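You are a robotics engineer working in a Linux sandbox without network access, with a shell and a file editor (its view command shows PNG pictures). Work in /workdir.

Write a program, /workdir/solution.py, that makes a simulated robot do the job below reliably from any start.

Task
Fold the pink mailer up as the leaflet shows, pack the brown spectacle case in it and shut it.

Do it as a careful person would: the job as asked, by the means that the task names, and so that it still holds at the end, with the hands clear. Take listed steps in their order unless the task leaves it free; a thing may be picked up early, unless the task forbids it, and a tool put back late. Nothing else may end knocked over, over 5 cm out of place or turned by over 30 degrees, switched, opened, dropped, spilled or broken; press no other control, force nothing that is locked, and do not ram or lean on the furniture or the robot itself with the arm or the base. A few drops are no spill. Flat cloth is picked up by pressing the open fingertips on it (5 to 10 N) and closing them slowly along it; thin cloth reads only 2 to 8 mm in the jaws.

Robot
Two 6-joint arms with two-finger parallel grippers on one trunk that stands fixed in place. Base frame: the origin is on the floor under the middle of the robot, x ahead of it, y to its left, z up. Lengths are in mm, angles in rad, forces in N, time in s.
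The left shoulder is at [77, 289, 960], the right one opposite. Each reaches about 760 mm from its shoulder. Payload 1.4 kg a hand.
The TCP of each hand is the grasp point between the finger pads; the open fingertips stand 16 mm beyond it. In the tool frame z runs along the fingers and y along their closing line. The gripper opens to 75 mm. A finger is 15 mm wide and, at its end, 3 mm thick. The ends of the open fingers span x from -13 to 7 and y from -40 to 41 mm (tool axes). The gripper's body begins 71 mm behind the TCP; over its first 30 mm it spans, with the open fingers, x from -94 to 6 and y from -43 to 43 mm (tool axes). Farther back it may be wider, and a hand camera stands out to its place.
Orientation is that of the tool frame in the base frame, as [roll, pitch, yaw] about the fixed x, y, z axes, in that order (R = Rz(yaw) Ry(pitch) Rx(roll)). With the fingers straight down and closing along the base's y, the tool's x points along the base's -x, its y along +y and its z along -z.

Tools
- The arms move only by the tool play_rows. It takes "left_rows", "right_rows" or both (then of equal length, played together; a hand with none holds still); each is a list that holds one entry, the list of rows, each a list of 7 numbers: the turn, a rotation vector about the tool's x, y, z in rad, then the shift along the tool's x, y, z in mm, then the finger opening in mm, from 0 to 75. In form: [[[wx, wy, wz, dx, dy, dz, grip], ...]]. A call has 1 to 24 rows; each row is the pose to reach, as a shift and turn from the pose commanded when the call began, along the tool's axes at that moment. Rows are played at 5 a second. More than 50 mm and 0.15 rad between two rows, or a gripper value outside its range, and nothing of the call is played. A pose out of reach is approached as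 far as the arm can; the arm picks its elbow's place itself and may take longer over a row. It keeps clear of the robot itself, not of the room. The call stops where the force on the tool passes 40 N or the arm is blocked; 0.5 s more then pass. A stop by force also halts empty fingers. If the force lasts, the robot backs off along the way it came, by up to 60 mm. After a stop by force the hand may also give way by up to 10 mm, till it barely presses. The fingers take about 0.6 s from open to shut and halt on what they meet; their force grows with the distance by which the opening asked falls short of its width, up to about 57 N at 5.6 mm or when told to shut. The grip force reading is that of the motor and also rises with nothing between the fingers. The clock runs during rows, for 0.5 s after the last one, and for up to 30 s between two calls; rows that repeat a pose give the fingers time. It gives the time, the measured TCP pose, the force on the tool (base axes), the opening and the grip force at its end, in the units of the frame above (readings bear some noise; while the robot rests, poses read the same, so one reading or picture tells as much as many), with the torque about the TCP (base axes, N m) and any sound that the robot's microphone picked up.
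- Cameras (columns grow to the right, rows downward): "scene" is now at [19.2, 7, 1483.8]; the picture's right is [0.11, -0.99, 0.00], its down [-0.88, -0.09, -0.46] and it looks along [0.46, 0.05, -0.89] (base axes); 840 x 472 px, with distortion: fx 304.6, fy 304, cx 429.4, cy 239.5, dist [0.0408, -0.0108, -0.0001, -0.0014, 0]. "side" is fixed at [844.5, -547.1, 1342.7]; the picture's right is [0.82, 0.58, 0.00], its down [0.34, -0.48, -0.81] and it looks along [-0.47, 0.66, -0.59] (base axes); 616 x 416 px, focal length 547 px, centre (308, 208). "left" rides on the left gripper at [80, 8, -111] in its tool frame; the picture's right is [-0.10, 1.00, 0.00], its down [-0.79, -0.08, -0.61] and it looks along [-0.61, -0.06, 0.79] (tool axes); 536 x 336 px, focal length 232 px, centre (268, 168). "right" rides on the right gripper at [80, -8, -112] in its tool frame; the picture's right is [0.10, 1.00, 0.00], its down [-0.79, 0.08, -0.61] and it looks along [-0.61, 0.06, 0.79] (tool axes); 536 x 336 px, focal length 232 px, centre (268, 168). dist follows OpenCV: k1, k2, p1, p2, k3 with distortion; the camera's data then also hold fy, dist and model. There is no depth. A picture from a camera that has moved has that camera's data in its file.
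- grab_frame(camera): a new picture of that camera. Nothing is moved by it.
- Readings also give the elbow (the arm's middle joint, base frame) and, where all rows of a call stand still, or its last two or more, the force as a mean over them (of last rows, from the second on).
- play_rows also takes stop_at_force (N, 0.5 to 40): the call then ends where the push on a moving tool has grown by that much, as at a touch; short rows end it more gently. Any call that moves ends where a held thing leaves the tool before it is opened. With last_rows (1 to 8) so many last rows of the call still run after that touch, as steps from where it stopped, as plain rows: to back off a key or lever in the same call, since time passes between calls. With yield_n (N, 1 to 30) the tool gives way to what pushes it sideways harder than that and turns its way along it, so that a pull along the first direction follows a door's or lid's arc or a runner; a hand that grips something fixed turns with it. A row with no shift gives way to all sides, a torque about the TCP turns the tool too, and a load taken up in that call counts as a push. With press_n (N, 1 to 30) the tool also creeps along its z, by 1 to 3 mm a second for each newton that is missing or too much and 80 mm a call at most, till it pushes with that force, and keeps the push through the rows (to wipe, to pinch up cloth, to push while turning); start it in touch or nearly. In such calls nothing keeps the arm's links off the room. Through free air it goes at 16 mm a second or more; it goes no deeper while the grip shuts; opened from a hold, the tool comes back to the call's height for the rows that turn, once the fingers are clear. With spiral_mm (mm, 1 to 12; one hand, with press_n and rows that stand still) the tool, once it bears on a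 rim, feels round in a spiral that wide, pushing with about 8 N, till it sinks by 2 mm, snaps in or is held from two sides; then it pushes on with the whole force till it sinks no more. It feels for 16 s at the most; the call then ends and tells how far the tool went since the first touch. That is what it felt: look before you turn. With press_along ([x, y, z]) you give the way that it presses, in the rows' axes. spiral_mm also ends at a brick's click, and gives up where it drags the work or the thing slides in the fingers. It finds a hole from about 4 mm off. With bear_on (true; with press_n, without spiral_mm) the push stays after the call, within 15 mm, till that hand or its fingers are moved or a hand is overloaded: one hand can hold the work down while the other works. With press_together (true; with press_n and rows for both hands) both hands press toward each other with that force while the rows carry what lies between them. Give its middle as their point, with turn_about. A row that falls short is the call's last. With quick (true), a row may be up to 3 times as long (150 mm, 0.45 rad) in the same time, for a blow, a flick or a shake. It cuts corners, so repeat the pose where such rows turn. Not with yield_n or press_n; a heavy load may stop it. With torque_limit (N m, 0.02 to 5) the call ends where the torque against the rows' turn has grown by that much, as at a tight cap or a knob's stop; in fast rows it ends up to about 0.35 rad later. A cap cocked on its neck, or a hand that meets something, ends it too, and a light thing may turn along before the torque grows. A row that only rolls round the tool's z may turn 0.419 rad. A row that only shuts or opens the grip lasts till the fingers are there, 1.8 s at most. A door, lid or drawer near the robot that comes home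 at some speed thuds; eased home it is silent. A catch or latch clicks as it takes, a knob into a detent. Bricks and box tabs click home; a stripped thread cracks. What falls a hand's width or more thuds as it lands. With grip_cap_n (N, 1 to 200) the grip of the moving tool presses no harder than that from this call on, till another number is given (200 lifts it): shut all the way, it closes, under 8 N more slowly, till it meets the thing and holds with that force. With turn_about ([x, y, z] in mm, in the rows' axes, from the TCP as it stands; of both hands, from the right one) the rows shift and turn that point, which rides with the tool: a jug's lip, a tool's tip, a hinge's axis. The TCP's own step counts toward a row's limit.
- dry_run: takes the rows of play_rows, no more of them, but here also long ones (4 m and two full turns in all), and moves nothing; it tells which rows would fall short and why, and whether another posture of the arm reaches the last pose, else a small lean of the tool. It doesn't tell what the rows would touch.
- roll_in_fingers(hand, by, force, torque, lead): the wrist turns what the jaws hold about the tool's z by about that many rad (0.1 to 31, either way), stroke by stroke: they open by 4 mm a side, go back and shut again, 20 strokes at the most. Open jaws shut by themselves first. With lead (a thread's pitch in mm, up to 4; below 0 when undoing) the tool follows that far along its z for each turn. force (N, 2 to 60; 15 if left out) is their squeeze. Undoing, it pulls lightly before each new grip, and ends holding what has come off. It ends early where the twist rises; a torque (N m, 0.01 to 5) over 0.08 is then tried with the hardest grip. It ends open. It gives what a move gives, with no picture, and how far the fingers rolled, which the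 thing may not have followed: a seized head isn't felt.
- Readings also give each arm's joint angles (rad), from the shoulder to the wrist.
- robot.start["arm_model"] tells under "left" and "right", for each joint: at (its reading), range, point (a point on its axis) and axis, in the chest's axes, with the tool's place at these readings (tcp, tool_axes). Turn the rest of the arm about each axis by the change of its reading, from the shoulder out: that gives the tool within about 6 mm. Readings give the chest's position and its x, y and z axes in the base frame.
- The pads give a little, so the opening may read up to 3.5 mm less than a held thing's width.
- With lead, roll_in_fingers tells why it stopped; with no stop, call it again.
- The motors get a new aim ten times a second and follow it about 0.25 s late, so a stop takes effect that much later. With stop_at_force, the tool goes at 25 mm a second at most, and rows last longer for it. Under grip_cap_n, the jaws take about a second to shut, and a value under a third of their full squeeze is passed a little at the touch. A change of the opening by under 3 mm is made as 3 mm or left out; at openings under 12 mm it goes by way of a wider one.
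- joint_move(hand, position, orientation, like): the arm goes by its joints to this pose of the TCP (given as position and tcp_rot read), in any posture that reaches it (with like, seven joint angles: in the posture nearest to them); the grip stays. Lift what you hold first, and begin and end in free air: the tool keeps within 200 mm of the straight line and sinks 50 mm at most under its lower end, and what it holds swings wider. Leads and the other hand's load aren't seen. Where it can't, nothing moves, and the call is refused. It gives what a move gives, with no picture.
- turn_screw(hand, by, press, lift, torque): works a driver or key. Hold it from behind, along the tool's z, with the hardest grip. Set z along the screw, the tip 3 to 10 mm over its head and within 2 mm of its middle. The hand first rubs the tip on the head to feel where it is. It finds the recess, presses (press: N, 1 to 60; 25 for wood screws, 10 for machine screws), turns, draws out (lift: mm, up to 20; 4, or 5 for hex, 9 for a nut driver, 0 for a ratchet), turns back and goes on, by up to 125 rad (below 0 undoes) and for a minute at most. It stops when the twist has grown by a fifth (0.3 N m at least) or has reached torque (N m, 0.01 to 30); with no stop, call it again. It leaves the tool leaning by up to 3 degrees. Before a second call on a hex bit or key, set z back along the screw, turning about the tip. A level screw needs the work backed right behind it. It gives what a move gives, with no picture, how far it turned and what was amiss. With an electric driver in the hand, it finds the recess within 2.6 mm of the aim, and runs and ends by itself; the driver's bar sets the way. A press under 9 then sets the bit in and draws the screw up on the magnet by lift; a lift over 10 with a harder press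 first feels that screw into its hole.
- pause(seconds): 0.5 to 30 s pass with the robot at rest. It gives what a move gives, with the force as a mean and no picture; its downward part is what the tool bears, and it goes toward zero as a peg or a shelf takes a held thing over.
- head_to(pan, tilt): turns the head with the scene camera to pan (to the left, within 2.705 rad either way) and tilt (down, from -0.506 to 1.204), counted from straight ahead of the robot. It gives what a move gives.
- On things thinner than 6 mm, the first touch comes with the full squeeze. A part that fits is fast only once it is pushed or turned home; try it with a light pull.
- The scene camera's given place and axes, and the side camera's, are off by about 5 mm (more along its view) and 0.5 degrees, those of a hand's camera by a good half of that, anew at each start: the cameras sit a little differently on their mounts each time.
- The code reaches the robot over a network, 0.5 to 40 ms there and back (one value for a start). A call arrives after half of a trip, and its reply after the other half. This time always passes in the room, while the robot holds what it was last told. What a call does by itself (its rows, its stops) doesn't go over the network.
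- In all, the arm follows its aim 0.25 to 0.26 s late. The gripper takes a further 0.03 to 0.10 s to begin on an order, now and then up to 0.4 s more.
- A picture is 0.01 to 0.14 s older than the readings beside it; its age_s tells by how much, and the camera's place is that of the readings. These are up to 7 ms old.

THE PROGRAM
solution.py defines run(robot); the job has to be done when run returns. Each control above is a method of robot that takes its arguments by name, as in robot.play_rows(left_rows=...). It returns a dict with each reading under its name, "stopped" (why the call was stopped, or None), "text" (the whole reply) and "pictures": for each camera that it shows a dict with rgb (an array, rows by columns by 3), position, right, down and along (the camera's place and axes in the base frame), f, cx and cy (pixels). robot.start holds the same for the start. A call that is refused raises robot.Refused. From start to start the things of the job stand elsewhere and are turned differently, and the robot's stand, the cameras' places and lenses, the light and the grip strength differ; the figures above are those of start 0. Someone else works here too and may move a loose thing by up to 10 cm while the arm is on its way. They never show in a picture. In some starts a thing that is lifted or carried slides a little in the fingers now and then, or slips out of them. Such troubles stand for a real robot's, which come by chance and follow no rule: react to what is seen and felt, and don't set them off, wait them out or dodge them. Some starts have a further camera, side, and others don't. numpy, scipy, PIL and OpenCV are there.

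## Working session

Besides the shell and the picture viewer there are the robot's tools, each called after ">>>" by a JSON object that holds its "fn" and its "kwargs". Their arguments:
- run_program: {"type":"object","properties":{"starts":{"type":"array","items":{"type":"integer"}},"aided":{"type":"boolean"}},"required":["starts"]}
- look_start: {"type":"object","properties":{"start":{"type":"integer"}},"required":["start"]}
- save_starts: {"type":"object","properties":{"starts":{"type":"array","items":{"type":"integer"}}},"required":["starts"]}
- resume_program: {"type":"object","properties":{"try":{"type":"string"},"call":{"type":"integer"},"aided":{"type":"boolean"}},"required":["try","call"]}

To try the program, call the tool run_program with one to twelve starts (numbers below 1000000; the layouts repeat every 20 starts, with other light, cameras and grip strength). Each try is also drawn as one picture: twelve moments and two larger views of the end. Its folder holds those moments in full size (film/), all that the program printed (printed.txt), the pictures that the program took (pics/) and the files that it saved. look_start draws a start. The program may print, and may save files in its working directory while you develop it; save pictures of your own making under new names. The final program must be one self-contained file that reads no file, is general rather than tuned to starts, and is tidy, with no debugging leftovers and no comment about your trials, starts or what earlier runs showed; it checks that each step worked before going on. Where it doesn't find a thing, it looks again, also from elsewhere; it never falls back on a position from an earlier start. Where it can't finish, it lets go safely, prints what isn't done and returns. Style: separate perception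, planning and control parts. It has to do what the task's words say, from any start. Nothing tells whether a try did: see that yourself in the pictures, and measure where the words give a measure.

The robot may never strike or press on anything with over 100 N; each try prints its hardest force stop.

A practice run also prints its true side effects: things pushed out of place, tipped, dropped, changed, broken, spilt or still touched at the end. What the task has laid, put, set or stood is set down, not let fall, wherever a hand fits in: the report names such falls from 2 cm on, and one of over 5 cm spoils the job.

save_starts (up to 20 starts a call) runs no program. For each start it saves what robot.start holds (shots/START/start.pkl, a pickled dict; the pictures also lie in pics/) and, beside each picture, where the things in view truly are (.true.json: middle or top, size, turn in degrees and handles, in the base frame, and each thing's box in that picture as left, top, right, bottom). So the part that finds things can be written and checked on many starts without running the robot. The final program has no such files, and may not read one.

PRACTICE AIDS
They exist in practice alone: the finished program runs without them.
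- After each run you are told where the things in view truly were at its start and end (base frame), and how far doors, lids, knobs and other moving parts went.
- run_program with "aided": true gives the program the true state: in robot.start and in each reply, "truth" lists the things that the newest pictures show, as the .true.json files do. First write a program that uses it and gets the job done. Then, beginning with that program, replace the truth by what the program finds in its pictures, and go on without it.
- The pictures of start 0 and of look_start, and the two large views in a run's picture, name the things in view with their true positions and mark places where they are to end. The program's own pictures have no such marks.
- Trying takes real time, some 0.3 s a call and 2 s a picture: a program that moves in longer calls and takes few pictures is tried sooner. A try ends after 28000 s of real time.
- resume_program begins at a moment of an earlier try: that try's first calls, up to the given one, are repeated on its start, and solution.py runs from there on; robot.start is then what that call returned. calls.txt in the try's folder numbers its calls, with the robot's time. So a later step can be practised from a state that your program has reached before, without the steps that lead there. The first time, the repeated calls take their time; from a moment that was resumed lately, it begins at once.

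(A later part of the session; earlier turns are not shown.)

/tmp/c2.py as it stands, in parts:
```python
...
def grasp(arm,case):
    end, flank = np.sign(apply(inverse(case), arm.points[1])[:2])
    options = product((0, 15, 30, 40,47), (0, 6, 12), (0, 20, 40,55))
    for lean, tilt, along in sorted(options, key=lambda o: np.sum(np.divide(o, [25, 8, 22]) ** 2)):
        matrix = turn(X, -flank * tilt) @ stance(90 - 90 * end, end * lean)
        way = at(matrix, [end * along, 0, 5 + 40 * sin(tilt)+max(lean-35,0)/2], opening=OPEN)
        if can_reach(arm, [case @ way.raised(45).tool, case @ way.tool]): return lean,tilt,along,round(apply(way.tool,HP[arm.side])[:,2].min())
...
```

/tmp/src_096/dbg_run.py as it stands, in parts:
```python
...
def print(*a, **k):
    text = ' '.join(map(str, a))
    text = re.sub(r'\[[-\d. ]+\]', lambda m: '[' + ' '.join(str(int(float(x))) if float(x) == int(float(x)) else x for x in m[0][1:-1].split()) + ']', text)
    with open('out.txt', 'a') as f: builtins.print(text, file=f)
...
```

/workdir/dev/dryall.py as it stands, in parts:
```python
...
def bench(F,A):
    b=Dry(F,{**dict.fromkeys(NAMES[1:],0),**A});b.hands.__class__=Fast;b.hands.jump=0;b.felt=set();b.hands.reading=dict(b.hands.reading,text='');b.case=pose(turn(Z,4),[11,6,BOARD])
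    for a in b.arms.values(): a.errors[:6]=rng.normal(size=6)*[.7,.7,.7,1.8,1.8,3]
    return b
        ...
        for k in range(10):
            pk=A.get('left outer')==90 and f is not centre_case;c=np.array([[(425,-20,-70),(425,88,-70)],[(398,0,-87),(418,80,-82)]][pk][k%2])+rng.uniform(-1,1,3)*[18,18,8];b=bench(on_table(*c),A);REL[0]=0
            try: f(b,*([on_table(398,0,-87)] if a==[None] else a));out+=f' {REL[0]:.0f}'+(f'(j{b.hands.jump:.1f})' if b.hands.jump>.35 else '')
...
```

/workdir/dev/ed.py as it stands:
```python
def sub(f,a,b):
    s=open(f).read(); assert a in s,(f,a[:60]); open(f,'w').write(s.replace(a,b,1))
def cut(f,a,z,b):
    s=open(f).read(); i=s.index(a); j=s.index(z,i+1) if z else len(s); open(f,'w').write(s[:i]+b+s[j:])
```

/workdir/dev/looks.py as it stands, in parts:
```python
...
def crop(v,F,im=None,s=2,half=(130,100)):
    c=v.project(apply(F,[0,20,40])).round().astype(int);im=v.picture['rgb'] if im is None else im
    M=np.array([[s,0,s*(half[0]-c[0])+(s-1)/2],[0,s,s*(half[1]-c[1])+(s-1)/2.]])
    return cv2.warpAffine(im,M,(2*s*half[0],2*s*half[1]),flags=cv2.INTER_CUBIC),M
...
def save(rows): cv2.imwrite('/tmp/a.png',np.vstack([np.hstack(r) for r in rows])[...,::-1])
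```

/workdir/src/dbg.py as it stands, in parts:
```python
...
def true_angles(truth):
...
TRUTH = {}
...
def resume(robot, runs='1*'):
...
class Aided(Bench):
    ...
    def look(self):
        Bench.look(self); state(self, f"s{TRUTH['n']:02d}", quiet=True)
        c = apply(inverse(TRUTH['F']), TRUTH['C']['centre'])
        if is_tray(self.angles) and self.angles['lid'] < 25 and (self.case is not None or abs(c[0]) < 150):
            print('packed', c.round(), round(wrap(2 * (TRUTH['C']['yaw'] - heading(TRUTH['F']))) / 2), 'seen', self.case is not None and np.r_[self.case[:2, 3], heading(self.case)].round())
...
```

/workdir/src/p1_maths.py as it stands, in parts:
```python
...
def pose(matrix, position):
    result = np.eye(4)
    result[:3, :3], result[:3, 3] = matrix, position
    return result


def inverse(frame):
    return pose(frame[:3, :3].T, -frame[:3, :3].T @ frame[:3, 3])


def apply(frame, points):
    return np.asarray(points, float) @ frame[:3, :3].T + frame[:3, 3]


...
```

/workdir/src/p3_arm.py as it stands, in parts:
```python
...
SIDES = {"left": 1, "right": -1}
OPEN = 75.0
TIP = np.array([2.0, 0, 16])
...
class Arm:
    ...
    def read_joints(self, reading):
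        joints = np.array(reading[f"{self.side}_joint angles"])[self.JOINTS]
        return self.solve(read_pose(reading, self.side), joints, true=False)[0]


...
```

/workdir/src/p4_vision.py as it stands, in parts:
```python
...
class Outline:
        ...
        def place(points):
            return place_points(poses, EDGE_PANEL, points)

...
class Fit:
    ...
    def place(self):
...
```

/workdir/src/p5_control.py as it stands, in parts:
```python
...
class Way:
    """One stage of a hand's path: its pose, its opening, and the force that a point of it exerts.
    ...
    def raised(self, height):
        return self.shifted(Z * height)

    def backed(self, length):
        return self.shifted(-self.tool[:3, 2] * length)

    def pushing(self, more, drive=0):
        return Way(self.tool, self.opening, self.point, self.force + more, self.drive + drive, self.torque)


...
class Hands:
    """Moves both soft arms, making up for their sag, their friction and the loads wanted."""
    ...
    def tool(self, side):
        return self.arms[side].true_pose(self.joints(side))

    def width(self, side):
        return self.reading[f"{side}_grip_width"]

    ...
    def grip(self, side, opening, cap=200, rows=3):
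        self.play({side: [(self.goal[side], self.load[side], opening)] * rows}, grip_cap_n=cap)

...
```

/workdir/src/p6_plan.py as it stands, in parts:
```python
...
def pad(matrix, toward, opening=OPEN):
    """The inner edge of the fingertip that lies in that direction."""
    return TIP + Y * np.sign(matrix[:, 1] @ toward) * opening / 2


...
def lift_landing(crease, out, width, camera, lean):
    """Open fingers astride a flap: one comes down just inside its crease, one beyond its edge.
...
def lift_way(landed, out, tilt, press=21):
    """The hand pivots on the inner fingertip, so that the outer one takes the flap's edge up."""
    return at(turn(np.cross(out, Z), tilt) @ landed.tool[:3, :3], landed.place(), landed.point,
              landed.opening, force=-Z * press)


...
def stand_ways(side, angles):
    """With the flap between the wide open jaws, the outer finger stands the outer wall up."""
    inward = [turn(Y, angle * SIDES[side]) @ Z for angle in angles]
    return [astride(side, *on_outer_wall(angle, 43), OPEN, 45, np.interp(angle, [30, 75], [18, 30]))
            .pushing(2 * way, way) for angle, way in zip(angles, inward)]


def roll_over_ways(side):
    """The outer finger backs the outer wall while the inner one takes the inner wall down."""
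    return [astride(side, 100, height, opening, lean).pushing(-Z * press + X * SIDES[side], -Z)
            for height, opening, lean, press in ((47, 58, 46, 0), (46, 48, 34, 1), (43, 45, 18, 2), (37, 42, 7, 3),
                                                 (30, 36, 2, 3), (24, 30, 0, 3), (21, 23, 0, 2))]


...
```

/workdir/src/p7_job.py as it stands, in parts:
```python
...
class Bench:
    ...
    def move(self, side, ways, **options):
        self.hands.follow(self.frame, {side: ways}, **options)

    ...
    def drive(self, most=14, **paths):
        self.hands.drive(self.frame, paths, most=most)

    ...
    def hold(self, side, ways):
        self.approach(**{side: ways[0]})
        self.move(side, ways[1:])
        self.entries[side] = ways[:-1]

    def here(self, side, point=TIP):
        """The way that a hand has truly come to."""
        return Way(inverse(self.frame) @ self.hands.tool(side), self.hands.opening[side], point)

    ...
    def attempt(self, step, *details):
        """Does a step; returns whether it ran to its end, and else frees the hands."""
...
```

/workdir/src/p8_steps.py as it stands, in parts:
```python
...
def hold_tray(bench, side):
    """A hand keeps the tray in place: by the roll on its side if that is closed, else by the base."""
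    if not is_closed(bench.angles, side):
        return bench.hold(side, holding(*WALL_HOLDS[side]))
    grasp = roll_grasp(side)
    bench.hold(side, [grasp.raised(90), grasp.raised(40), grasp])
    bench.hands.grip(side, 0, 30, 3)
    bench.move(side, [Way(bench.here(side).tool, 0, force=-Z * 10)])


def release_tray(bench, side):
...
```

>>> {"fn": "resume_program", "kwargs": {"try": "106_start20", "call": 418, "aided": true}}

```text
start 20: the program ran to its end; ended at 806 s after 56 calls; force stops 0; side effects: none; picture: runs/110_start20/film.png
truly, at the start (base frame, mm): pink mailer middle [401.0, 27.0, 741.0], turned -80.0 degrees; brown spectacle case middle [606.0, -123.0, 756.0], turned -175.0 degrees; pink mailer inside top [405.0, 28.0, 743.0], turned -80.0 degrees; pink mailer left front ear middle [301.0, 131.0, 741.0], turned to -0.0 degrees (shut 90.0, open 0.0); pink mailer left outer wall middle [380.0, 149.0, 741.0], turned to -0.0 degrees (shut 90.0, open 0.0); pink mailer left wall top middle [375.0, 178.0, 741.0], turned to 0.0 degrees (shut 90.0, open 0.0); pink mailer left inner wall middle [370.0, 206.0, 741.0], turned to 0.0 degrees (shut 90.0, open 0.0); pink mailer front wall middle [321.0, 13.0, 741.0], turned to 0.0 degrees (shut 90.0, open 0.0); pink mailer left back ear middle [460.0, 159.0, 741.0], turned to 0.0 degrees (shut 90.0, open 0.0); pink mailer back wall middle [482.0, 42.0, 741.0], turned to -0.0 degrees (shut 90.0, open 0.0); pink mailer right front ear middle [342.0, -104.0, 741.0], turned to -0.0 degrees (shut 90.0, open 0.0); pink mailer left lid wing middle [544.0, 160.0, 741.0], turned to 0.0 degrees (shut 90.0, open 0.0); pink mailer right outer wall middle [423.0, -95.0, 741.0], turned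 to -0.0 degrees (shut 90.0, open 0.0); pink mailer lid middle [561.0, 56.0, 741.0], turned to -0.0 degrees (shut 90.0, open 0.0); pink mailer right wall top middle [428.0, -123.0, 741.0], turned to 0.0 degrees (shut 90.0, open 0.0); pink mailer right back ear middle [501.0, -76.0, 741.0], turned to 0.0 degrees (shut 90.0, open 0.0)
truly, at the end (base frame, mm): pink mailer middle [423.0, -46.0, 741.0], turned -70.0 degrees; brown spectacle case middle [610.0, -294.0, 756.0], turned -178.0 degrees; pink mailer inside top [427.0, -44.0, 743.0], turned -70.0 degrees; pink mailer tuck flap middle [481.0, -25.0, 924.0], turned to 0.0 degrees (shut 90.0, open 0.0); pink mailer left lid wing middle [445.0, 74.0, 849.0], turned to -2.6 degrees (shut 90.0, open 0.0); pink mailer right lid wing middle [514.0, -125.0, 849.0], turned to 1.2 degrees (shut 90.0, open 0.0); pink mailer left inner wall middle [387.0, 55.0, 798.0], turned to 75.7 degrees (shut 90.0, open 0.0); pink mailer left wall top middle [380.0, 77.0, 785.0], turned to 31.0 degrees (shut 90.0, open 0.0); pink mailer right wall top middle [455.0, -135.0, 793.0], turned to 78.3 degrees (shut 90.0, open 0.0); pink mailer lid middle [479.0, -26.0, 847.0], turned to 0.5 degrees (shut 90.0, open 0.0); pink mailer left outer wall middle [385.0, 62.0, 762.0], turned to 52.1 degrees (shut 90.0, open 0.0); pink mailer left front ear middle [362.0, 34.0, 765.0], turned to 88.2 degrees (shut 90.0, open 0.0); pink mailer right front ear middle [426.0, -146.0, 765.0], turned to 89.5 degrees (shut 90.0, open 0.0); pink mailer left back ear middle [422.0, 57.0, 766.0], turned to 85.4 degrees (shut 90.0, open 0.0); pink mailer right inner wall middle [454.0, -132.0, 769.0], turned to 100.8 degrees (shut 90.0, open 0.0); pink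 mailer right outer wall middle [456.0, -138.0, 767.0], turned to 89.6 degrees (shut 90.0, open 0.0)
truly, parts that move: pink mailer left front ear turns from 90 (shut) to 0 (open) degrees: -0 at the start, -76 to 167.5 on the way, 88.2 at the end; pink mailer left outer wall turns from 90 (shut) to 0 (open) degrees: -0 at the start, -3.7 to 90.7 on the way, 52.1 at the end; pink mailer left wall top turns from 90 (shut) to 0 (open) degrees: 0 at the start, -0.3 to 105.4 on the way, 31 at the end; pink mailer left inner wall turns from 90 (shut) to 0 (open) degrees: 0 at the start, -3.8 to 131.1 on the way, 75.7 at the end; pink mailer front wall turns from 90 (shut) to 0 (open) degrees: 0 at the start, 0 to 160.3 on the way, 91.4 at the end; pink mailer left back ear turns from 90 (shut) to 0 (open) degrees: 0 at the start, -19.2 to 156 on the way, 85.4 at the end; pink mailer back wall turns from 90 (shut) to 0 (open) degrees: -0 at the start, -0.1 to 143.5 on the way, 88.3 at the end; pink mailer right front ear turns from 90 (shut) to 0 (open) degrees: -0 at the start, -75.4 to 156.4 on the way, 89.5 at the end
```

```bash
cd /workdir; ./last | cut -c1-150
```

```text
/workdir/runs/110_start20
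resumed /workdir/runs/106_start20/s14.pkl
  ~~ box [-1, -6, -1] call 422 close_side_wall | hold_tray(bench, other)
  l [-125 0 29] err [5 2 5] F2-1 box [-1 -5 0] LO=44 RI=101 LBE=84 RO=90 front=88 back=86 lid=4
  l [-126 -1 31] err [-5 2 -3] F2-0 box [-1 -5 0] LO=45 lid=5
  l [-114 -1 39] err [-5 2 -2] F2+1 box [-1 -5 0] LO=66 LBE=87
  l [-99 -1 42] err [-3 2 -2] F2+2 box [-1 -4 1] LFE=90 LO=90 LBE=90 back=87 lid=3
  l [-109 -2 42] err [-10 2 -5] F1+0 box [-1 -1 2] LI=25 LT=49 LFE=88 LO=74 LBE=88 lid=2
  ~~ box [0, 9, 2] call 431 close_side_wall | bench.drive(6, **{side: stand[1:] + roll_over_ways(side)})
  l [-119 -2 37] err [-15 2 -9] F1-1 box [-1 4 2] LI=90 LT=21 LO=59 LBE=86
  l [-112 1 40] err [-8 3 -3] F2-2 box [0 4 2] LI=108 LT=8 LO=69 LBE=87
  l [-110 -1 40] err [-5 3 3] F3-1 box [-1 4 2] LI=113 LFE=98 LO=74
  l [-104 -1 41] err [0 3 11] F3+1 box [-1 4 2] LI=115 LT=6 LFE=105 LO=78 front=89
  l [-100 -1 40] err [5 3 16] F3+5 box [-1 4 2] LT=5 LFE=107 LO=80
  l [-97 -1 39] err [7 3 18] F2+6 box [-1 4 2] LI=117 LT=3
squeeze l tip [-118 5 36] err [15 5 14] rot 3 f [0 -2 7] w46/10N box [-1 4 2] LI=113 LT=9 LFE=110 LO=82 LBE=89 front=91
squeeze l tip [-118 5 36] err [14 5 14] rot 3 f [1 -1 7] w45/27N box [-1 4 2] LI=118 LT=3 LFE=107
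  ~~ box [-1, -18, -1] call 447 close_side_wall | if crimp_side_wall(bench, side):
  ~~ box [-1, -27, -5] call 448 close_side_wall | if crimp_side_wall(bench, side):
  ~~ box [-1, 5, -2] call 452 close_side_wall | if crimp_side_wall(bench, side):
crimp36 l tip [-136 1 26] err [-32 1 7] rot 13 f [-1 -1 8] w42/57N box [-4 -34 -6] LI=127 LT=46 LFE=90 LO=91 LBE=90 lid=1
  ~~ box [2, 6, 3] call 460 close_side_wall | if crimp_side_wall(bench, side):
  ~~ box [3, 9, 5] call 462 close_side_wall | if crimp_side_wall(bench, side):
  !! t796 ['stopped in row 2 (left hand): the held thing left the tool; the commanded pose is now the measured one']
  ~~ box [-4, 0, -5] call 464 close_side_wall | if crimp_side_wall(bench, side):
  ~~ box [6, 46, -2] call 468 close_side_wall | if crimp_side_wall(bench, side):
LOOK15 call 474 t806 at 436,-36,-69 moved [3 26 -8] vs [0 2 1] 0.69 front=92 back=88 LO=52 LT=31 LI=76 LFE=88 LBE=85 LW=-3 RO=90 RT=78 RI=101 RFE=90 R
```

```bash
cd /workdir/src; cat > x_b.py <<'E'
def main(robot):
    b = resume(robot); TRUTH['verbose']=1
    side='left'; rests=b.angles; h=b.hands
    hold_tray(b, 'right')
    stand = stand_ways(side, np.linspace(min(rests[f"{side} outer"], 25) - 10, 89, 5))
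    b.hold(side, [stand[0].backed(90), stand[0].backed(0)])
    old=Hands.on_step
    def on(h,s,*a):
        old(h,s,*a); q=h.arms[s].read_joints(h.reading)
        print('      q',np.degrees(q).round(),'goal-q',np.degrees(h.goal[s]-q).round(1),'aim-q',np.degrees(h.aim[s]-q).round(1),'f',(inverse(b.frame)[:3,:3]@h.reading[s+'_contact_force']).round())
        b.robot.grab_frame(camera='scene')
    Hands.on_step=on
    b.drive(6, **{side: (stand[1:] + roll_over_ways(side))[:8]})
    print(np.degrees(h.arms[side].limits).round())
E
./mk x_b.py
```

```text
(no output)
```

>>> {"fn": "resume_program", "kwargs": {"try": "106_start20", "call": 418, "aided": true}}

```text
start 20: the program ran to its end; ended at 763 s after 24 calls; force stops 0; side effects: sale mailer right side is still touched; sale mailer right inner is still touched; sale mailer left roll is still touched; sale mailer left inner is still touched; picture: runs/111_start20/film.png
truly, at the start (base frame, mm): pink mailer middle [401.0, 27.0, 741.0], turned -80.0 degrees; brown spectacle case middle [606.0, -123.0, 756.0], turned -175.0 degrees; pink mailer inside top [405.0, 28.0, 743.0], turned -80.0 degrees; pink mailer left front ear middle [301.0, 131.0, 741.0], turned to -0.0 degrees (shut 90.0, open 0.0); pink mailer left outer wall middle [380.0, 149.0, 741.0], turned to -0.0 degrees (shut 90.0, open 0.0); pink mailer left wall top middle [375.0, 178.0, 741.0], turned to 0.0 degrees (shut 90.0, open 0.0); pink mailer left inner wall middle [370.0, 206.0, 741.0], turned to 0.0 degrees (shut 90.0, open 0.0); pink mailer front wall middle [321.0, 13.0, 741.0], turned to 0.0 degrees (shut 90.0, open 0.0); pink mailer left back ear middle [460.0, 159.0, 741.0], turned to 0.0 degrees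 (shut 90.0, open 0.0); pink mailer back wall middle [482.0, 42.0, 741.0], turned to -0.0 degrees (shut 90.0, open 0.0); pink mailer right front ear middle [342.0, -104.0, 741.0], turned to -0.0 degrees (shut 90.0, open 0.0); pink mailer left lid wing middle [544.0, 160.0, 741.0], turned to 0.0 degrees (shut 90.0, open 0.0); pink mailer right outer wall middle [423.0, -95.0, 741.0], turned to -0.0 degrees (shut 90.0, open 0.0); pink mailer lid middle [561.0, 56.0, 741.0], turned to -0.0 degrees (shut 90.0, open 0.0); pink mailer right wall top middle [428.0, -123.0, 741.0], turned to 0.0 degrees (shut 90.0, open 0.0); pink mailer right back ear middle [501.0, -76.0, 741.0], turned to 0.0 degrees (shut 90.0, open 0.0)
truly, at the end (base frame, mm): pink mailer middle [431.0, -24.0, 741.0], turned -75.0 degrees; brown spectacle case middle [610.0, -294.0, 756.0], turned -178.0 degrees; pink mailer inside top [435.0, -23.0, 743.0], turned -75.0 degrees; pink mailer right inner wall middle [454.0, -112.0, 769.0], turned to 100.8 degrees (shut 90.0, open 0.0); pink mailer right outer wall middle [456.0, -118.0, 767.0], turned to 90.4 degrees (shut 90.0, open 0.0); pink mailer right wall top middle [455.0, -115.0, 793.0], turned to 79.6 degrees (shut 90.0, open 0.0); pink mailer right front ear middle [423.0, -124.0, 767.0], turned to 89.9 degrees (shut 90.0, open 0.0); pink mailer left inner wall middle [414.0, 42.0, 783.0], turned to 10.8 degrees (shut 90.0, open 0.0); pink mailer left wall top middle [407.0, 68.0, 792.0], turned to 98.6 degrees (shut 90.0, open 0.0); pink mailer left outer wall middle [406.0, 71.0, 767.0], turned to 90.5 degrees (shut 90.0, open 0.0); pink mailer left front ear middle [375.0, 60.0, 767.0], turned to 90.1 degrees (shut 90.0, open 0.0);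 pink mailer left back ear middle [438.0, 77.0, 767.0], turned to 90.0 degrees (shut 90.0, open 0.0); pink mailer left lid wing middle [463.0, 94.0, 849.0], turned to -2.6 degrees (shut 90.0, open 0.0); pink mailer right lid wing middle [515.0, -110.0, 849.0], turned to 1.2 degrees (shut 90.0, open 0.0); pink mailer lid middle [489.0, -8.0, 847.0], turned to 0.6 degrees (shut 90.0, open 0.0); pink mailer front wall middle [375.0, -38.0, 767.0], turned to 88.1 degrees (shut 90.0, open 0.0)
truly, parts that move: pink mailer left front ear turns from 90 (shut) to 0 (open) degrees: -0 at the start, -0 to 90.1 on the way, 90.1 at the end; pink mailer left outer wall turns from 90 (shut) to 0 (open) degrees: -0 at the start, -0 to 90.5 on the way, 90.5 at the end; pink mailer left wall top turns from 90 (shut) to 0 (open) degrees: 0 at the start, 0 to 98.6 on the way, 98.6 at the end; pink mailer left inner wall turns from 90 (shut) to 0 (open) degrees: 0 at the start, 0 to 10.8 on the way, 10.8 at the end; pink mailer front wall turns from 90 (shut) to 0 (open) degrees: 0 at the start, 0 to 88.1 on the way, 88.1 at the end; pink mailer left back ear turns from 90 (shut) to 0 (open) degrees: 0 at the start, 0 to 90 on the way, 90 at the end; pink mailer back wall turns from 90 (shut) to 0 (open) degrees: -0 at the start, -0 to 87.9 on the way, 87.9 at the end; pink mailer right front ear turns from 90 (shut) to 0 (open) degrees: -0 at the start, -0 to 90 on the way, 89.9 at the end
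```

```bash
cd /workdir; ./last | cut -c1-170; ls runs/111_start20/pics | tail -20 | tr '\n' ' '; cat dev/mont.py
```

```text
/workdir/runs/111_start20
resumed /workdir/runs/106_start20/s14.pkl
  ~~ box [-1, -6, -1] call 422 hold_tray | bench.hands.grip(side, 0, 30, 3)
  l [-125 1 28] err [5 4 4] F2-1 box [-1 -5 0] LO=44 RI=101 LBE=84 RO=90 front=88
      q [19 24 141 -31 68 50] goal-q [-0.1 0 0.6 0.8 0.7 -0.2] aim-q [0.4 -1.2 -0.5 -0.9 0 0.7] f [0 1 -2]
  l [-126 0 31] err [-5 2 -3] F2-0 box [-1 -5 0] LO=45
      q [22 22 145 -34 76 53] goal-q [0.2 -0.3 -0.4 0.5 -0.8 0.4] aim-q [0.7 -1.1 -0.1 -0.5 -0.6 0.9] f [0 1 -2]
  l [-116 -1 39] err [-6 2 -3] F2+1 box [-1 -4 1] LO=63 LBE=86
      q [26 20 146 -37 84 57] goal-q [0.2 0.1 -0.2 -0.6 -1 0.4] aim-q [0.9 -0.9 -0.3 -2.8 -1.6 1.2] f [-2 1 -2]
  l [-99 -1 42] err [-3 2 -2] F2+2 box [-1 -4 1] LFE=90 LO=90 LBE=90
      q [29 21 144 -37 87 59] goal-q [0.2 -0.3 0.2 -0.5 -0.5 0.1] aim-q [1.1 0.2 -1.2 -2.9 -1.9 1.3] f [-5 0 1]
  ~~ box [0, 5, 3] call 434 drive | self.hands.drive(self.frame, paths, most=most)
  l [-100 0 49] err [0 5 2] F1+2 box [-1 0 3] LI=8 LT=38 LO=88
      q [28 22 145 -41 85 58] goal-q [0.1 0 0.2 0.5 -0.8 0.8] aim-q [0 1.2 0.7 1.2 -1.6 0.4] f [-2 0 5]
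  !! t759 ['stopped in row 2 (left hand): the held thing left the tool; the commanded pose is now the measured one']
  ~~ box [-1, 5, 5] call 436 drive | self.hands.drive(self.frame, paths, most=most)
  l [-99 -1 57] err [7 8 11] F1+5 box [-2 5 6] LT=77 LFE=89 LO=81 LBE=89
      q [32 19 137 -22 94 55] goal-q [-0.2 0.9 1.1 -0.1 -0.7 0.3] aim-q [0.3 1.1 1 2.1 -0.6 -0.1] f [-1 1 4]
  l [-90 0 53] err [15 9 10] F2+6 box [-2 5 6] LI=9 LT=98 LFE=90 LO=90 LBE=90
      q [37 24 123 -2 104 53] goal-q [-0.1 0 1.3 1.9 0.6 -0.4] aim-q [0.4 2.5 1.8 4.9 -0.3 -0.6] f [-1 -1 9]
  l [-88 3 52] err [17 12 15] F3+6 box [-2 5 6] LI=11
      q [40 29 112 12 112 53] goal-q [-0.3 0.7 1.5 1.8 -0.8 -0.2] aim-q [0.2 3.8 2.3 3.9 -3 0] f [-2 -1 14]
[[-145 -85 13 -85 5 -115]
 [170 115 172 85 175 115]]
469_scene.json 469_scene.png 478_scene.json 478_scene.png 480_scene.json 480_scene.png 482_scene.json 482_scene.png 484_scene.json 484_scene.png 486_scene.json 486_scene.png 489_scene.json 489_scene.png 491_scene.json 491_scene.png 493_scene.json 493_scene.png import sys,glob
from PIL import Image,ImageDraw
def mont(files,cols,out='/tmp/a.png',scale=1,crop=None):
    ims=[]
    for f in files:
        im=Image.open(f).convert('RGB')
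        if crop and 'side' in f: im=im.crop(crop)
        ims.append(im)
    h=int(max(i.size[1] for i in ims)*scale)
    ims=[i.resize((int(i.size[0]*h/i.size[1]),h),Image.LANCZOS) for i in ims]
    for i,f in zip(ims,files): ImageDraw.Draw(i).text((3,3),f.split('/')[-1],fill=(0,255,0))
    rows=[ims[i:i+cols] for i in range(0,len(ims),cols)]
    W=Image.new('RGB',(max(sum(i.size[0] for i in r) for r in rows),h*len(rows)))
    for y,r in enumerate(rows):
        x=0
        for i in r: W.paste(i,(x,y*h));x+=i.size[0]
    W.save(out)
if __name__=='__main__':
    import argparse
    p=argparse.ArgumentParser();p.add_argument('f',nargs='+');p.add_argument('-c',type=int,default=3);p.add_argument('-s',type=float,default=1);p.add_argument('--crop',default=None);p.add_argument('-o',default='/tmp/a.png')
    a=p.parse_args();mont(a.f,a.c,a.o,a.s,tuple(map(int,a.crop.split(','))) if a.crop else None)
```

```bash
cd /workdir/runs/111_start20; ls film | tail -8; ls pics | grep -v json | tail -14 | tr '\n' ' '; python3 - <<'E'
from PIL import Image
ims=[Image.open(f'pics/{n}_scene.png').convert('RGB').crop((330,120,560,290)).resize((690*3//4,510*3//4),Image.LANCZOS) for n in (482,484,486,489,491,493)]
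W=Image.new('RGB',(ims[0].size[0]*3,ims[0].size[1]*2))
for k,i in enumerate(ims): W.paste(i,(k%3*i.size[0],k//3*i.size[1]))
W.save('/tmp/a.png')
E
```

```text
04_756s.png
05_757s.png
06_757s.png
07_758s.png
08_760s.png
09_762s.png
10_763s.png
11_763s.png
469_scene.png 478_scene.png 480_scene.png 482_scene.png 484_scene.png 486_scene.png 489_scene.png 491_scene.png 493_scene.png 
```

View /tmp/a.png

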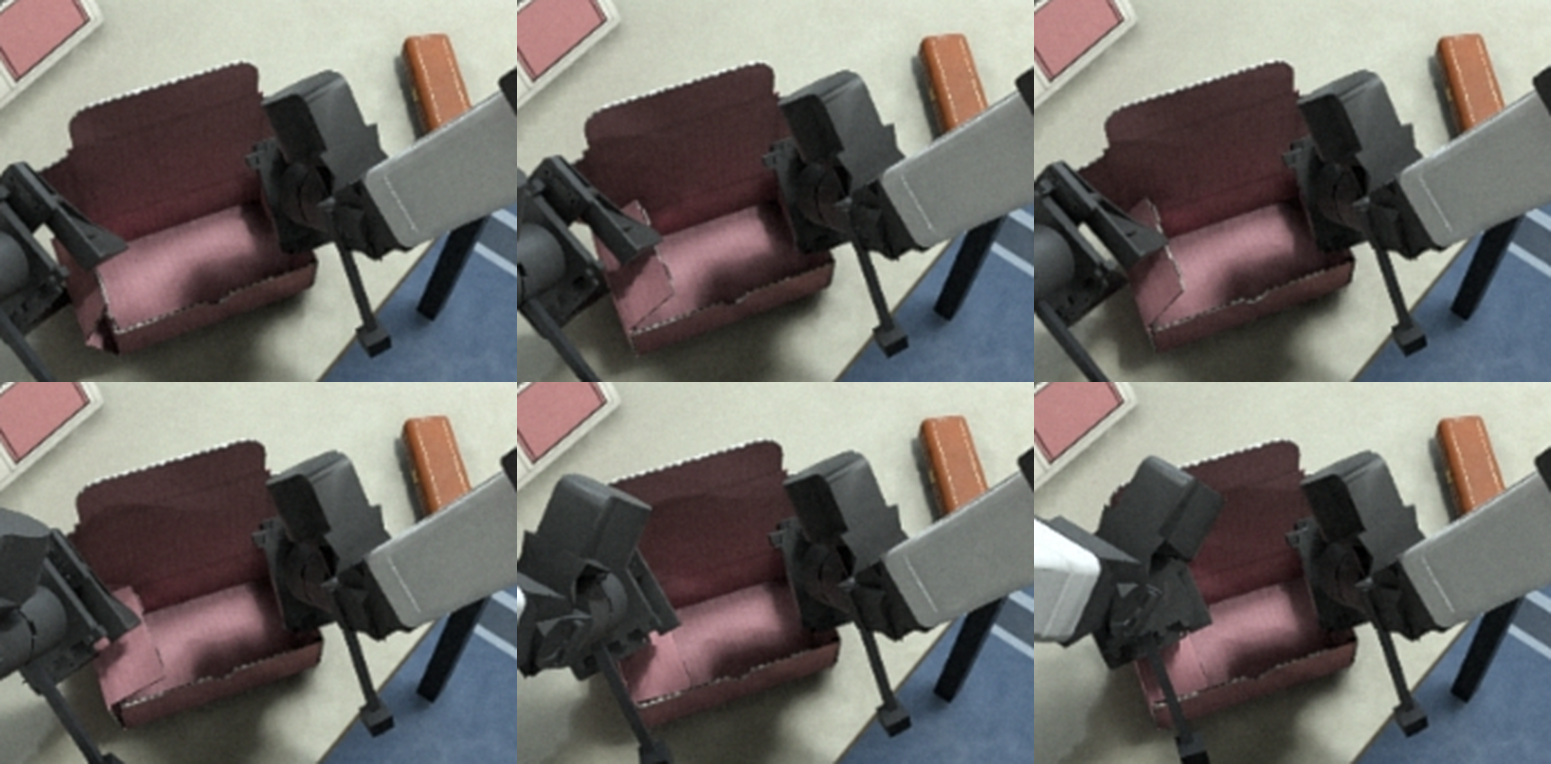

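```bash
cd /workdir/src; export OMP_NUM_THREADS=1 OPENBLAS_NUM_THREADS=1; cat > /tmp/e.py <<'E'
exec(open('/workdir/dev/ed.py').read())
sub('p6_plan.py','''OPEN, 45, np.interp(angle, [30, 75], [18, 30]))
            .pushing''','''OPEN, np.interp(angle, [45, 89], [45, 58]),
                    np.interp(angle, [30, 75], [18, 30])).pushing''')
sub('p6_plan.py','((47, 58, 46, 0), (46, 48, 34, 1),','((45, 53, 59, 0), (45, 50, 46, 0), (45, 48, 34, 1),')
sub('../dev/dryall.py','[(425,-20,-70),(425,88,-70)]','[(425,-20,-70),(425,88+k//5*45,-70)]')
E
python3 /tmp/e.py; python3 ../dev/dryall.py sv 0 'close_side|lift_side'; cat > x_b.py <<'E'
def main(robot):
    b = resume(robot); TRUTH['verbose']=1
    b.attempt(close_side_wall,'left'); b.look()
E
./mk x_b.py
```

```text
lift_side_flap left  0 0 0 0 0 0 0 0 0 0
lift_side_flap right  0 0 0 0(j0.4) 0 0 0 0 0 0
close_side_wall right  0 0 0 0 0 0 0 0 0 1
close_side_wall left  15 0 8 0 6 0 9 0 13 0
('lift_side_flap', 108, 'right', ()) (array([0.7, 1.3, 0.7, 1.2, 2.3, 0.3]), np.float64(2.0))
('crimp_side_wall', 285, 'right', (2,)) (array([1. , 1.4, 0.2, 1.3, 2.4, 0.4]), np.float64(131.0))
('crimp_side_wall', 273, 'left', (3,)) (array([0.8, 1.2, 0.9, 1.5, 2.2, 1.3]), np.float64(52.0))
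('crimp_side_wall', 279, 'left', (3,)) (array([0.8, 1.3, 0.8, 1.5, 2.3, 1.2]), np.float64(52.0))
('crimp_side_wall', 283, 'left', (3,)) (array([0.8, 1.3, 0.8, 1.5, 2.3, 1.2]), np.float64(52.0))
('crimp_side_wall', 285, 'left', (3,)) (array([0.9, 1.1, 0.9, 1.5, 2.3, 1.2]), np.float64(131.0))
```

>>> {"fn": "resume_program", "kwargs": {"try": "106_start20", "call": 418, "aided": true}}

```text
start 20: the program ran to its end; ended at 798 s after 46 calls; force stops 0; side effects: none; picture: runs/112_start20/film.png
truly, at the start (base frame, mm): pink mailer middle [401.0, 27.0, 741.0], turned -80.0 degrees; brown spectacle case middle [606.0, -123.0, 756.0], turned -175.0 degrees; pink mailer inside top [405.0, 28.0, 743.0], turned -80.0 degrees; pink mailer left front ear middle [301.0, 131.0, 741.0], turned to -0.0 degrees (shut 90.0, open 0.0); pink mailer left outer wall middle [380.0, 149.0, 741.0], turned to -0.0 degrees (shut 90.0, open 0.0); pink mailer left wall top middle [375.0, 178.0, 741.0], turned to 0.0 degrees (shut 90.0, open 0.0); pink mailer left inner wall middle [370.0, 206.0, 741.0], turned to 0.0 degrees (shut 90.0, open 0.0); pink mailer front wall middle [321.0, 13.0, 741.0], turned to 0.0 degrees (shut 90.0, open 0.0); pink mailer left back ear middle [460.0, 159.0, 741.0], turned to 0.0 degrees (shut 90.0, open 0.0); pink mailer back wall middle [482.0, 42.0, 741.0], turned to -0.0 degrees (shut 90.0, open 0.0); pink mailer right front ear middle [342.0, -104.0, 741.0], turned to -0.0 degrees (shut 90.0, open 0.0); pink mailer left lid wing middle [544.0, 160.0, 741.0], turned to 0.0 degrees (shut 90.0, open 0.0); pink mailer right outer wall middle [423.0, -95.0, 741.0], turned to -0.0 degrees (shut 90.0, open 0.0); pink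 mailer lid middle [561.0, 56.0, 741.0], turned to -0.0 degrees (shut 90.0, open 0.0); pink mailer right wall top middle [428.0, -123.0, 741.0], turned to 0.0 degrees (shut 90.0, open 0.0); pink mailer right back ear middle [501.0, -76.0, 741.0], turned to 0.0 degrees (shut 90.0, open 0.0)
truly, at the end (base frame, mm): pink mailer middle [428.0, -21.0, 741.0], turned -74.0 degrees; brown spectacle case middle [610.0, -294.0, 756.0], turned -178.0 degrees; pink mailer inside top [432.0, -20.0, 743.0], turned -74.0 degrees; pink mailer left lid wing middle [455.0, 97.0, 849.0], turned to -2.6 degrees (shut 90.0, open 0.0); pink mailer tuck flap middle [484.0, -5.0, 924.0], turned to 0.0 degrees (shut 90.0, open 0.0); pink mailer right lid wing middle [513.0, -106.0, 849.0], turned to 1.2 degrees (shut 90.0, open 0.0); pink mailer right wall top middle [455.0, -112.0, 793.0], turned to 78.2 degrees (shut 90.0, open 0.0); pink mailer left wall top middle [401.0, 70.0, 793.0], turned to 90.5 degrees (shut 90.0, open 0.0); pink mailer lid middle [484.0, -5.0, 847.0], turned to 0.5 degrees (shut 90.0, open 0.0); pink mailer right inner wall middle [453.0, -109.0, 769.0], turned to 100.9 degrees (shut 90.0, open 0.0); pink mailer right outer wall middle [455.0, -116.0, 767.0], turned to 89.6 degrees (shut 90.0, open 0.0); pink mailer left outer wall middle [400.0, 74.0, 767.0], turned to 89.4 degrees (shut 90.0, open 0.0); pink mailer left inner wall middle [402.0, 67.0, 767.0], turned to 88.7 degrees (shut 90.0, open 0.0); pink mailer front wall middle [373.0, -37.0, 767.0], turned to 88.9 degrees (shut 90.0, open 0.0); pink mailer back wall middle [483.0, -5.0, 767.0], turned to 88.9 degrees (shut 90.0, open 0.0); leaflet middle [679.0, 277.0, 873.0], turned -44.0 degrees
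truly, parts that move: pink mailer left front ear turns from 90 (shut) to 0 (open) degrees: -0 at the start, -0 to 90.3 on the way, 89.5 at the end; pink mailer left outer wall turns from 90 (shut) to 0 (open) degrees: -0 at the start, -0 to 90.5 on the way, 89.4 at the end; pink mailer left wall top turns from 90 (shut) to 0 (open) degrees: 0 at the start, 0 to 99.2 on the way, 90.5 at the end; pink mailer left inner wall turns from 90 (shut) to 0 (open) degrees: 0 at the start, 0 to 104.1 on the way, 88.7 at the end; pink mailer front wall turns from 90 (shut) to 0 (open) degrees: 0 at the start, 0 to 88.9 on the way, 88.9 at the end; pink mailer left back ear turns from 90 (shut) to 0 (open) degrees: 0 at the start, 0 to 90.1 on the way, 89.5 at the end; pink mailer back wall turns from 90 (shut) to 0 (open) degrees: -0 at the start, -0 to 88.9 on the way, 88.9 at the end; pink mailer right front ear turns from 90 (shut) to 0 (open) degrees: -0 at the start, -0 to 90 on the way, 89.5 at the end
```

```bash
cd /workdir; ./last | cut -c1-150
```

```text
/workdir/runs/112_start20
resumed /workdir/runs/106_start20/s14.pkl
  ~~ box [-1, -6, -1] call 422 close_side_wall | hold_tray(bench, other)
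  l [-124 1 29] err [6 3 5] F2-2 box [-1 -5 0] LO=44 RI=101 LBE=84 RO=90 front=88
  l [-126 -1 31] err [-5 1 -4] F2-0 box [-1 -5 0] LO=43
  l [-116 -2 37] err [-6 1 -5] F2+1 box [-1 -4 1] LO=63 LBE=86 lid=1
  l [-99 -3 40] err [-3 0 -4] F2+2 box [-1 -4 1] LFE=90 LO=90 LBE=90
  l [-104 -10 30] err [-8 -7 -15] F1+0 box [-1 -3 2] LI=10 LT=56 LFE=89 LO=83 LBE=89
  l [-102 -7 37] err [-4 -4 -8] F1+0 box [-1 -2 2] LI=12 LT=59 LO=88 RO=90
  l [-99 -6 41] err [-2 -3 -4] F1-1 box [-1 -3 2] LT=63 LO=90 RO=90
  l [-99 -5 41] err [-1 -1 -2] F2-2 box [-1 -2 2] LI=17 LT=76
  l [-100 -4 36] err [-2 -1 -1] F3-2 box [-1 -2 2] LI=22 LT=91
  l [-99 -3 33] err [-1 0 3] F3-1 box [-1 -2 2] LI=28 LT=99
  l [-99 -3 29] err [-1 1 5] F3+0 box [-1 -2 2] LI=40
  l [-99 -3 28] err [-2 0 7] F2+2 box [-1 -2 2] LI=57
squeeze l tip [-130 2 26] err [3 2 4] rot 1 f [0 -1 6] w19/10N box [-1 -2 2] LI=60 LT=98 LO=90 LBE=90 back=88 lid=0
squeeze l tip [-130 2 26] err [3 2 4] rot 1 f [-2 0 6] w18/28N box [-1 -2 2] LI=66 LT=93
  ~~ box [0, 7, 2] call 443 close_side_wall | release_tray(bench, other)
  ~~ box [0, 7, 1] call 447 close_side_wall | if crimp_side_wall(bench, side):
  ~~ box [0, -6, 1] call 448 close_side_wall | if crimp_side_wall(bench, side):
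  !! t783 ['heard: click, click']
crimp8  l tip [-97 1 26] err [0 1 4] rot 1 f [0 2 9] w11/57N box [-1 3 4] LI=98 LT=83
LOOK15 call 464 t798 at 441,-11,-72 moved [0 3 5] vs [1 2 1] 0.75 front=89 back=89 LO=89 LT=90 LI=89 LFE=90 LBE=90 LW=-3 RO=90 RT=78 RI=101 RFE=90 RBE
```

```bash
cd /workdir/src; cat > /tmp/e.py <<'E'
exec(open('/workdir/dev/ed.py').read())
sub('p8_steps.py','''    bench.drive(6, **{side: stand[1:] + roll_over_ways(side)})
''','''    for ways in (stand[1:], roll_over_ways(side)):
        bench.drive(6, **{side: ways})
''')
sub('p8_steps.py','''    bench.move(side, [Way(bench.here(side).tool, 0, force=-Z * 10)])
''','''    bench.move(side, [Way(bench.here(side).tool, 0, force=-Z * 10)])
    bench.frame = bench.frame @ pose(np.eye(3), X * (bench.here(side).place() - apply(grasp.tool, TIP)))
''')
sub('p6_plan.py','.pushing(-Z * press + X * SIDES[side], -Z)','.pushing(-Z * press + X * 1.5 * SIDES[side], -Z)')
E
python3 /tmp/e.py; cd ..; for s in 20 21 23 26 28 29 30 31 35; do echo "== $s"; grep -A6 '>> lift side' runs/106_start$s/out.txt | grep '^up\|^LOOK\|!!\|^lift_' | awk '/^up/{u=$0;next} /^LOOK/{if(u){sub(/.*call /,"");sub(/ t[0-9]+ at/,"");sub(/moved.*vs/,"vs");sub(/cpu.*/,"");print substr(u,9) " | " $0};u="";next} {print substr($0,1,80)}' | cut -c1-170; done
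```

```text
== 20
l tip [-170 -5 19] err [-6 -1 -10] rot 1 f [-5 -1 18] w44/11N box [1 1 0] LI=48 | 97 425,-14,-71 vs [0 1 0] 0.94 LI=19 
r tip [168 -4 17] err [6 1 -10] rot 0 f [3 0 17] w45/10N box [0 -3 1] LI=19 RI=48 | 114 423,-9,-71 vs [0 0 -1] 0.95 LI=19 RI=18 
== 21
l tip [-162 -4 11] err [7 -1 -13] rot 2 f [-1 0 16] w31/0N box [-1 -1 1] LI=5 | 94 434,83,-68 vs [0 0 -1] 0.95 LI=5 
l tip [-167 -4 19] err [-3 -1 -10] rot 1 f [0 1 16] w44/14N box [0 5 1] LI=53 | 111 437,76,-67 vs [1 1 -1] 0.94 LI=21 
r tip [167 -5 17] err [2 -2 -10] rot 1 f [2 0 18] w45/9N box [-1 -4 1] LI=21 RI=48 | 128 436,81,-68 vs [0 0 0] 0.95 LI=21 RI=17 
== 23
l tip [-168 -4 6] err [5 1 -15] rot 1 f [0 1 12] w24/0N box [0 -4 -2] LI=3 | 113 425,-14,-68 vs [0 2 2] 0.95 LI=3 
l tip [-172 -3 15] err [-6 1 -12] rot 1 f [-14 -4 24] w44/12N box [0 0 -3] LI=52 | 130 429,-20,-68 vs [0 2 2] 0.93 LI=22 
r tip [167 -6 17] err [4 -1 -10] rot 1 f [2 2 18] w44/13N box [0 -4 -2] LI=22 RI=49 | 147 427,-15,-69 vs [0 1 2] 0.93 LI=22 RI=20 
== 26
l tip [-171 -5 19] err [-6 -1 -9] rot 1 f [-4 0 18] w44/13N box [0 0 -1] LI=50 | 109 428,93,-68 vs [0 2 -1] 0.94 LI=20 
r tip [170 -6 16] err [4 -1 -10] rot 1 f [2 0 18] w44/12N box [0 -2 1] LI=20 RI=50 | 126 427,96,-68 vs [0 0 0] 0.94 LI=20 RI=20 
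== 28
l tip [-171 -4 18] err [-5 0 -10] rot 1 f [-4 1 17] w45/8N box [0 -2 -1] LI=50 | 128 428,1,-67 vs [0 2 0] 0.96 LI=20 
r tip [167 -4 15] err [6 0 -10] rot 1 f [4 4 15] w44/13N box [0 -3 -1] LI=20 RI=49 | 145 427,6,-68 vs [-1 1 1] 0.96 LI=20 RI=20 
== 29
l tip [-170 -5 19] err [-5 -2 -10] rot 1 f [-3 1 17] w44/12N box [0 1 -1] LI=48 | 114 436,143,-66 vs [0 2 1] 0.93 LI=19 
r tip [171 -5 7] err [-3 0 -1] rot 0 f [-1 -2 21] w63/8N box [0 -1 -1] LI=19 RT=11 RI=12 | 127 435,142,-66 vs [0 1 1] 0.94 LI=19 
r tip [171 -5 7] err [-3 0 -2] rot 1 f [0 -2 21] w64/8N box [0 0 -1]  | 140 435,141,-67 vs [0 1 1] 0.94 LI=19 
r tip [170 -6 8] err [-3 -1 -1] rot 0 f [0 -1 21] w64/9N box [0 0 -1]  | 153 435,139,-67 vs [0 1 1] 0.93 LI=19 
r tip [173 -6 12] err [2 -1 -4] rot 1 f [1 0 20] w50/13N box [0 -1 -1] RT=4 RI=31 | 167 434,140,-67 vs [0 1 1] 0.93 LI=19 RI=9 
r tip [172 -5 7] err [-3 0 -1] rot 0 f [0 2 22] w60/8N box [0 0 -1] RT=8 RI=25 | 180 435,139,-67 vs [0 1 1] 0.93 LI=19 RI=10 
r tip [174 -6 11] err [2 -1 -5] rot 1 f [1 -1 20] w45/14N box [0 -1 -1] RT=0 RI=44 | 194 434,139,-67 vs [0 1 1] 0.93 LI=19 RI=17 
== 30
l tip [-160 0 2] err [11 2 -21] rot 3 f [3 1 15] w0/2N box [-1 -8 -2] LI=3 | 134 433,-22,-66 vs [0 3 1] 0.75 LI=3 
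l tip [-166 -4 7] err [9 0 -13] rot 2 f [1 -1 16] w19/0N box [0 -5 -1]  | 148 432,-21,-66 vs [0 2 1] 0.94 LI=4 
l tip [-158 -1 3] err [13 1 -20] rot 3 f [4 1 14] w0/33N box [0 -5 -2]  | 163 432,-21,-66 vs [0 4 1] 0.72 LI=5 
l tip [-169 -1 9] err [4 1 -11] rot 1 f [3 2 18] w28/0N box [0 -3 -1] LI=7 | 177 432,-23,-65 vs [1 2 1] 0.95 LI=7 
l tip [-169 -3 17] err [-1 -1 -9] rot 0 f [0 1 18] w45/16N box [0 4 -1] LI=49 | 193 436,-29,-65 vs [0 3 2] 0.93 LI=19 
r tip [167 -12 -1] err [-5 -4 -6] rot 0 f [-2 1 16] w31/0N box [0 -1 -3] LI=19 | 206 435,-29,-65 vs [0 3 2] 0.94 LI=19 
r tip [164 -6 13] err [1 0 -10] rot 1 f [1 3 16] w44/13N box [-1 -6 -2] RI=48 | 223 433,-22,-66 vs [1 2 2] 0.96 LI=19 RI=19 
== 31
l tip [-175 -5 17] err [-6 -1 -9] rot 2 f [-2 0 16] w45/14N box [-1 -2 -1] LI=44 | 115 427,-2,-68 vs [0 3 1] 0.96 LI=17 
r tip [169 -6 13] err [6 0 -10] rot 1 f [3 1 17] w45/9N box [0 -2 -2] LI=17 RI=50 | 132 426,-1,-68 vs [0 2 1] 0.95 LI=17 RI=20 
== 35
l tip [-173 -4 18] err [-7 -2 -10] rot 2 f [-2 0 17] w44/9N box [1 -2 -1] LI=51 | 108 421,-6,-71 vs [0 2 1] 0.95 LI=17 
r tip [169 -5 18] err [7 0 -9] rot 1 f [3 1 18] w44/11N box [0 -2 -1] LI=17 RI=50 | 125 420,-2,-71 vs [0 0 0] 0.95 LI=17 RI=20 
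```

```bash
cd /workdir; ./brief 106_start30 | grep -v '~~' | head -8 | cut -c1-140; cd src; cat > x_b.py <<'E'
def lift2(bench, side, cap=13, press=21, pre=(-1.5,-0.5), y=0, inset=0):
    out = X * -SIDES[side]
    def show(l):
        T=inverse(TRUTH['off']@TRUTH['F'])@bench.hands.tool(side); w=bench.hands.width(side); A=true_angles(bench.hands.reading.get('truth'))
        print(' ',l,apply(T,pad(T[:3,:3],-out,w)).round(1),apply(T,pad(T[:3,:3],out,w)).round(1),f"w{w:.1f}/{bench.hands.reading[side+'_grasp_force']:.0f}",[round(A.get(side+k,-99)) for k in (' outer',' top',' inner')])
    landing = lift_landing(out[:2] * 149.5+[0,y], out, 57, 270, 15)
    bench.hold(side, landing); show('land')
    landed = bench.here(side, landing[0].point)
    bench.move(side, [lift_way(landed, out, tilt,press) for tilt in pre]); show('pre')
    bench.hands.grip(side, 0, cap, 6); show('grip')
    for tilts in ((0.5, 1.5), (2.5,), (4,), (6,), (9,)):
        ways = [lift_way(landed, out, tilt,press) for tilt in tilts]
        bench.move(side, ways, grip=0, step=2); show(tilts[-1])
    bench.hands.grip(side, OPEN)
    bench.move(side, [lift_way(landed, out, 5, 5), lift_way(landed, out, 5, 0).raised(50)], grip=OPEN)
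def main(robot):
    b = resume(robot)
    for k in range(2):
        lift2(b,'left'); b.look()
E
./mk x_b.py
```

```text
=== /workdir/runs/106_start30
    calibrated [8, 7] 0.94
    case [568 -52] 81 goal [630 -279] [575.0, -41.0, 756.0] -98.0 0
    case [626 -283] 1 goal [630 -279] [637.0, -271.0, 756.0] -178.0 0
1@62 361,77,2 [0 6 0]  vs[0 6 0]  ERR LI+46
2@81 slide blank 1 452,-18,-24 [0 5 2]  vs[1 5 2]  
3@100 slide blank 2 445,-32,-56 [0 2 1]    
4@119 slide blank 3 434,-22,-66 [0 1 1]    
```

>>> {"fn": "resume_program", "kwargs": {"try": "106_start30", "call": 119, "aided": true}}

```text
start 30: the program ran to its end; ended at 263 s after 32 calls; force stops 0; side effects: none; picture: runs/113_start30/film.png
truly, at the start (base frame, mm): pink mailer middle [360.0, 81.0, 741.0], turned 3.0 degrees; brown spectacle case middle [575.0, -41.0, 756.0], turned -98.0 degrees; pink mailer inside top [360.0, 85.0, 743.0], turned 3.0 degrees; pink mailer lid middle [353.0, 243.0, 741.0], turned to -0.0 degrees (shut 90.0, open 0.0); pink mailer front wall middle [364.0, -1.0, 741.0], turned to 0.0 degrees (shut 90.0, open 0.0); pink mailer back wall middle [356.0, 163.0, 741.0], turned to -0.0 degrees (shut 90.0, open 0.0); pink mailer left front ear middle [244.0, -5.0, 741.0], turned to -0.0 degrees (shut 90.0, open 0.0); pink mailer left lid wing middle [247.0, 240.0, 741.0], turned to 0.0 degrees (shut 90.0, open 0.0); pink mailer tuck flap middle [349.0, 320.0, 741.0], turned to -0.0 degrees (shut 90.0, open 0.0); pink mailer left back ear middle [237.0, 156.0, 741.0], turned to 0.0 degrees (shut 90.0, open 0.0); pink mailer right lid wing middle [458.0, 250.0, 741.0], turned to 0.0 degrees (shut 90.0, open 0.0); pink mailer right back ear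 middle [476.0, 167.0, 741.0], turned to 0.0 degrees (shut 90.0, open 0.0); pink mailer right front ear middle [483.0, 6.0, 741.0], turned to -0.0 degrees (shut 90.0, open 0.0); pink mailer left outer wall middle [236.0, 75.0, 741.0], turned to -0.0 degrees (shut 90.0, open 0.0); pink mailer left wall top middle [207.0, 74.0, 741.0], turned to 0.0 degrees (shut 90.0, open 0.0); pink mailer right outer wall middle [484.0, 87.0, 741.0], turned to -0.0 degrees (shut 90.0, open 0.0)
truly, at the end (base frame, mm): pink mailer middle [437.0, -11.0, 742.0], turned -66.0 degrees; brown spectacle case middle [637.0, -271.0, 756.0], turned -178.0 degrees; pink mailer inside top [440.0, -10.0, 743.0], turned -66.0 degrees; pink mailer left inner wall middle [362.0, 154.0, 742.0], turned to 0.4 degrees (shut 90.0, open 0.0); pink mailer left wall top middle [374.0, 128.0, 742.0], turned to 0.9 degrees (shut 90.0, open 0.0); pink mailer right front ear middle [412.0, -153.0, 742.0], turned to 0.0 degrees (shut 90.0, open 0.0); pink mailer left front ear middle [314.0, 65.0, 742.0], turned to 0.1 degrees (shut 90.0, open 0.0); pink mailer left outer wall middle [386.0, 102.0, 742.0], turned to -0.0 degrees (shut 90.0, open 0.0); pink mailer right inner wall middle [511.0, -176.0, 742.0], turned to 0.1 degrees (shut 90.0, open 0.0); pink mailer right wall top middle [499.0, -151.0, 742.0], turned to -0.1 degrees (shut 90.0, open 0.0); pink mailer right outer wall middle [488.0, -124.0, 742.0], turned to 0.0 degrees (shut 90.0, open 0.0); pink mailer left back ear middle [461.0, 131.0, 742.0], turned to 0.2 degrees (shut 90.0, open 0.0); pink mailer right back ear middle [559.0, -87.0, 742.0], turned to 0.2 degrees (shut 90.0, open 0.0); pink mailer front wall middle [362.0, -45.0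, 742.0], turned to 0.0 degrees (shut 90.0, open 0.0); pink mailer back wall middle [511.0, 23.0, 742.0], turned to 0.0 degrees (shut 90.0, open 0.0); pink mailer left lid wing middle [543.0, 152.0, 742.0], turned to 0.1 degrees (shut 90.0, open 0.0)
truly, parts that move: pink mailer lid turns from 90 (shut) to 0 (open) degrees: -0 at the start, -0 to -0 on the way, -0 at the end; pink mailer front wall turns from 90 (shut) to 0 (open) degrees: 0 at the start, -0.2 to 0 on the way, 0 at the end; pink mailer back wall turns from 90 (shut) to 0 (open) degrees: -0 at the start, -0 to 0.1 on the way, 0 at the end; pink mailer left front ear turns from 90 (shut) to 0 (open) degrees: -0 at the start, -0 to 0.1 on the way, 0.1 at the end; pink mailer left lid wing turns from 90 (shut) to 0 (open) degrees: 0 at the start, 0 to 0.1 on the way, 0.1 at the end; pink mailer tuck flap turns from 90 (shut) to 0 (open) degrees: -0 at the start, -0 to -0 on the way, 0 at the end; pink mailer left back ear turns from 90 (shut) to 0 (open) degrees: 0 at the start, 0 to 0.2 on the way, 0.2 at the end; pink mailer right lid wing turns from 90 (shut) to 0 (open) degrees: 0 at the start, 0 to 0.1 on the way, 0.1 at the end
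```

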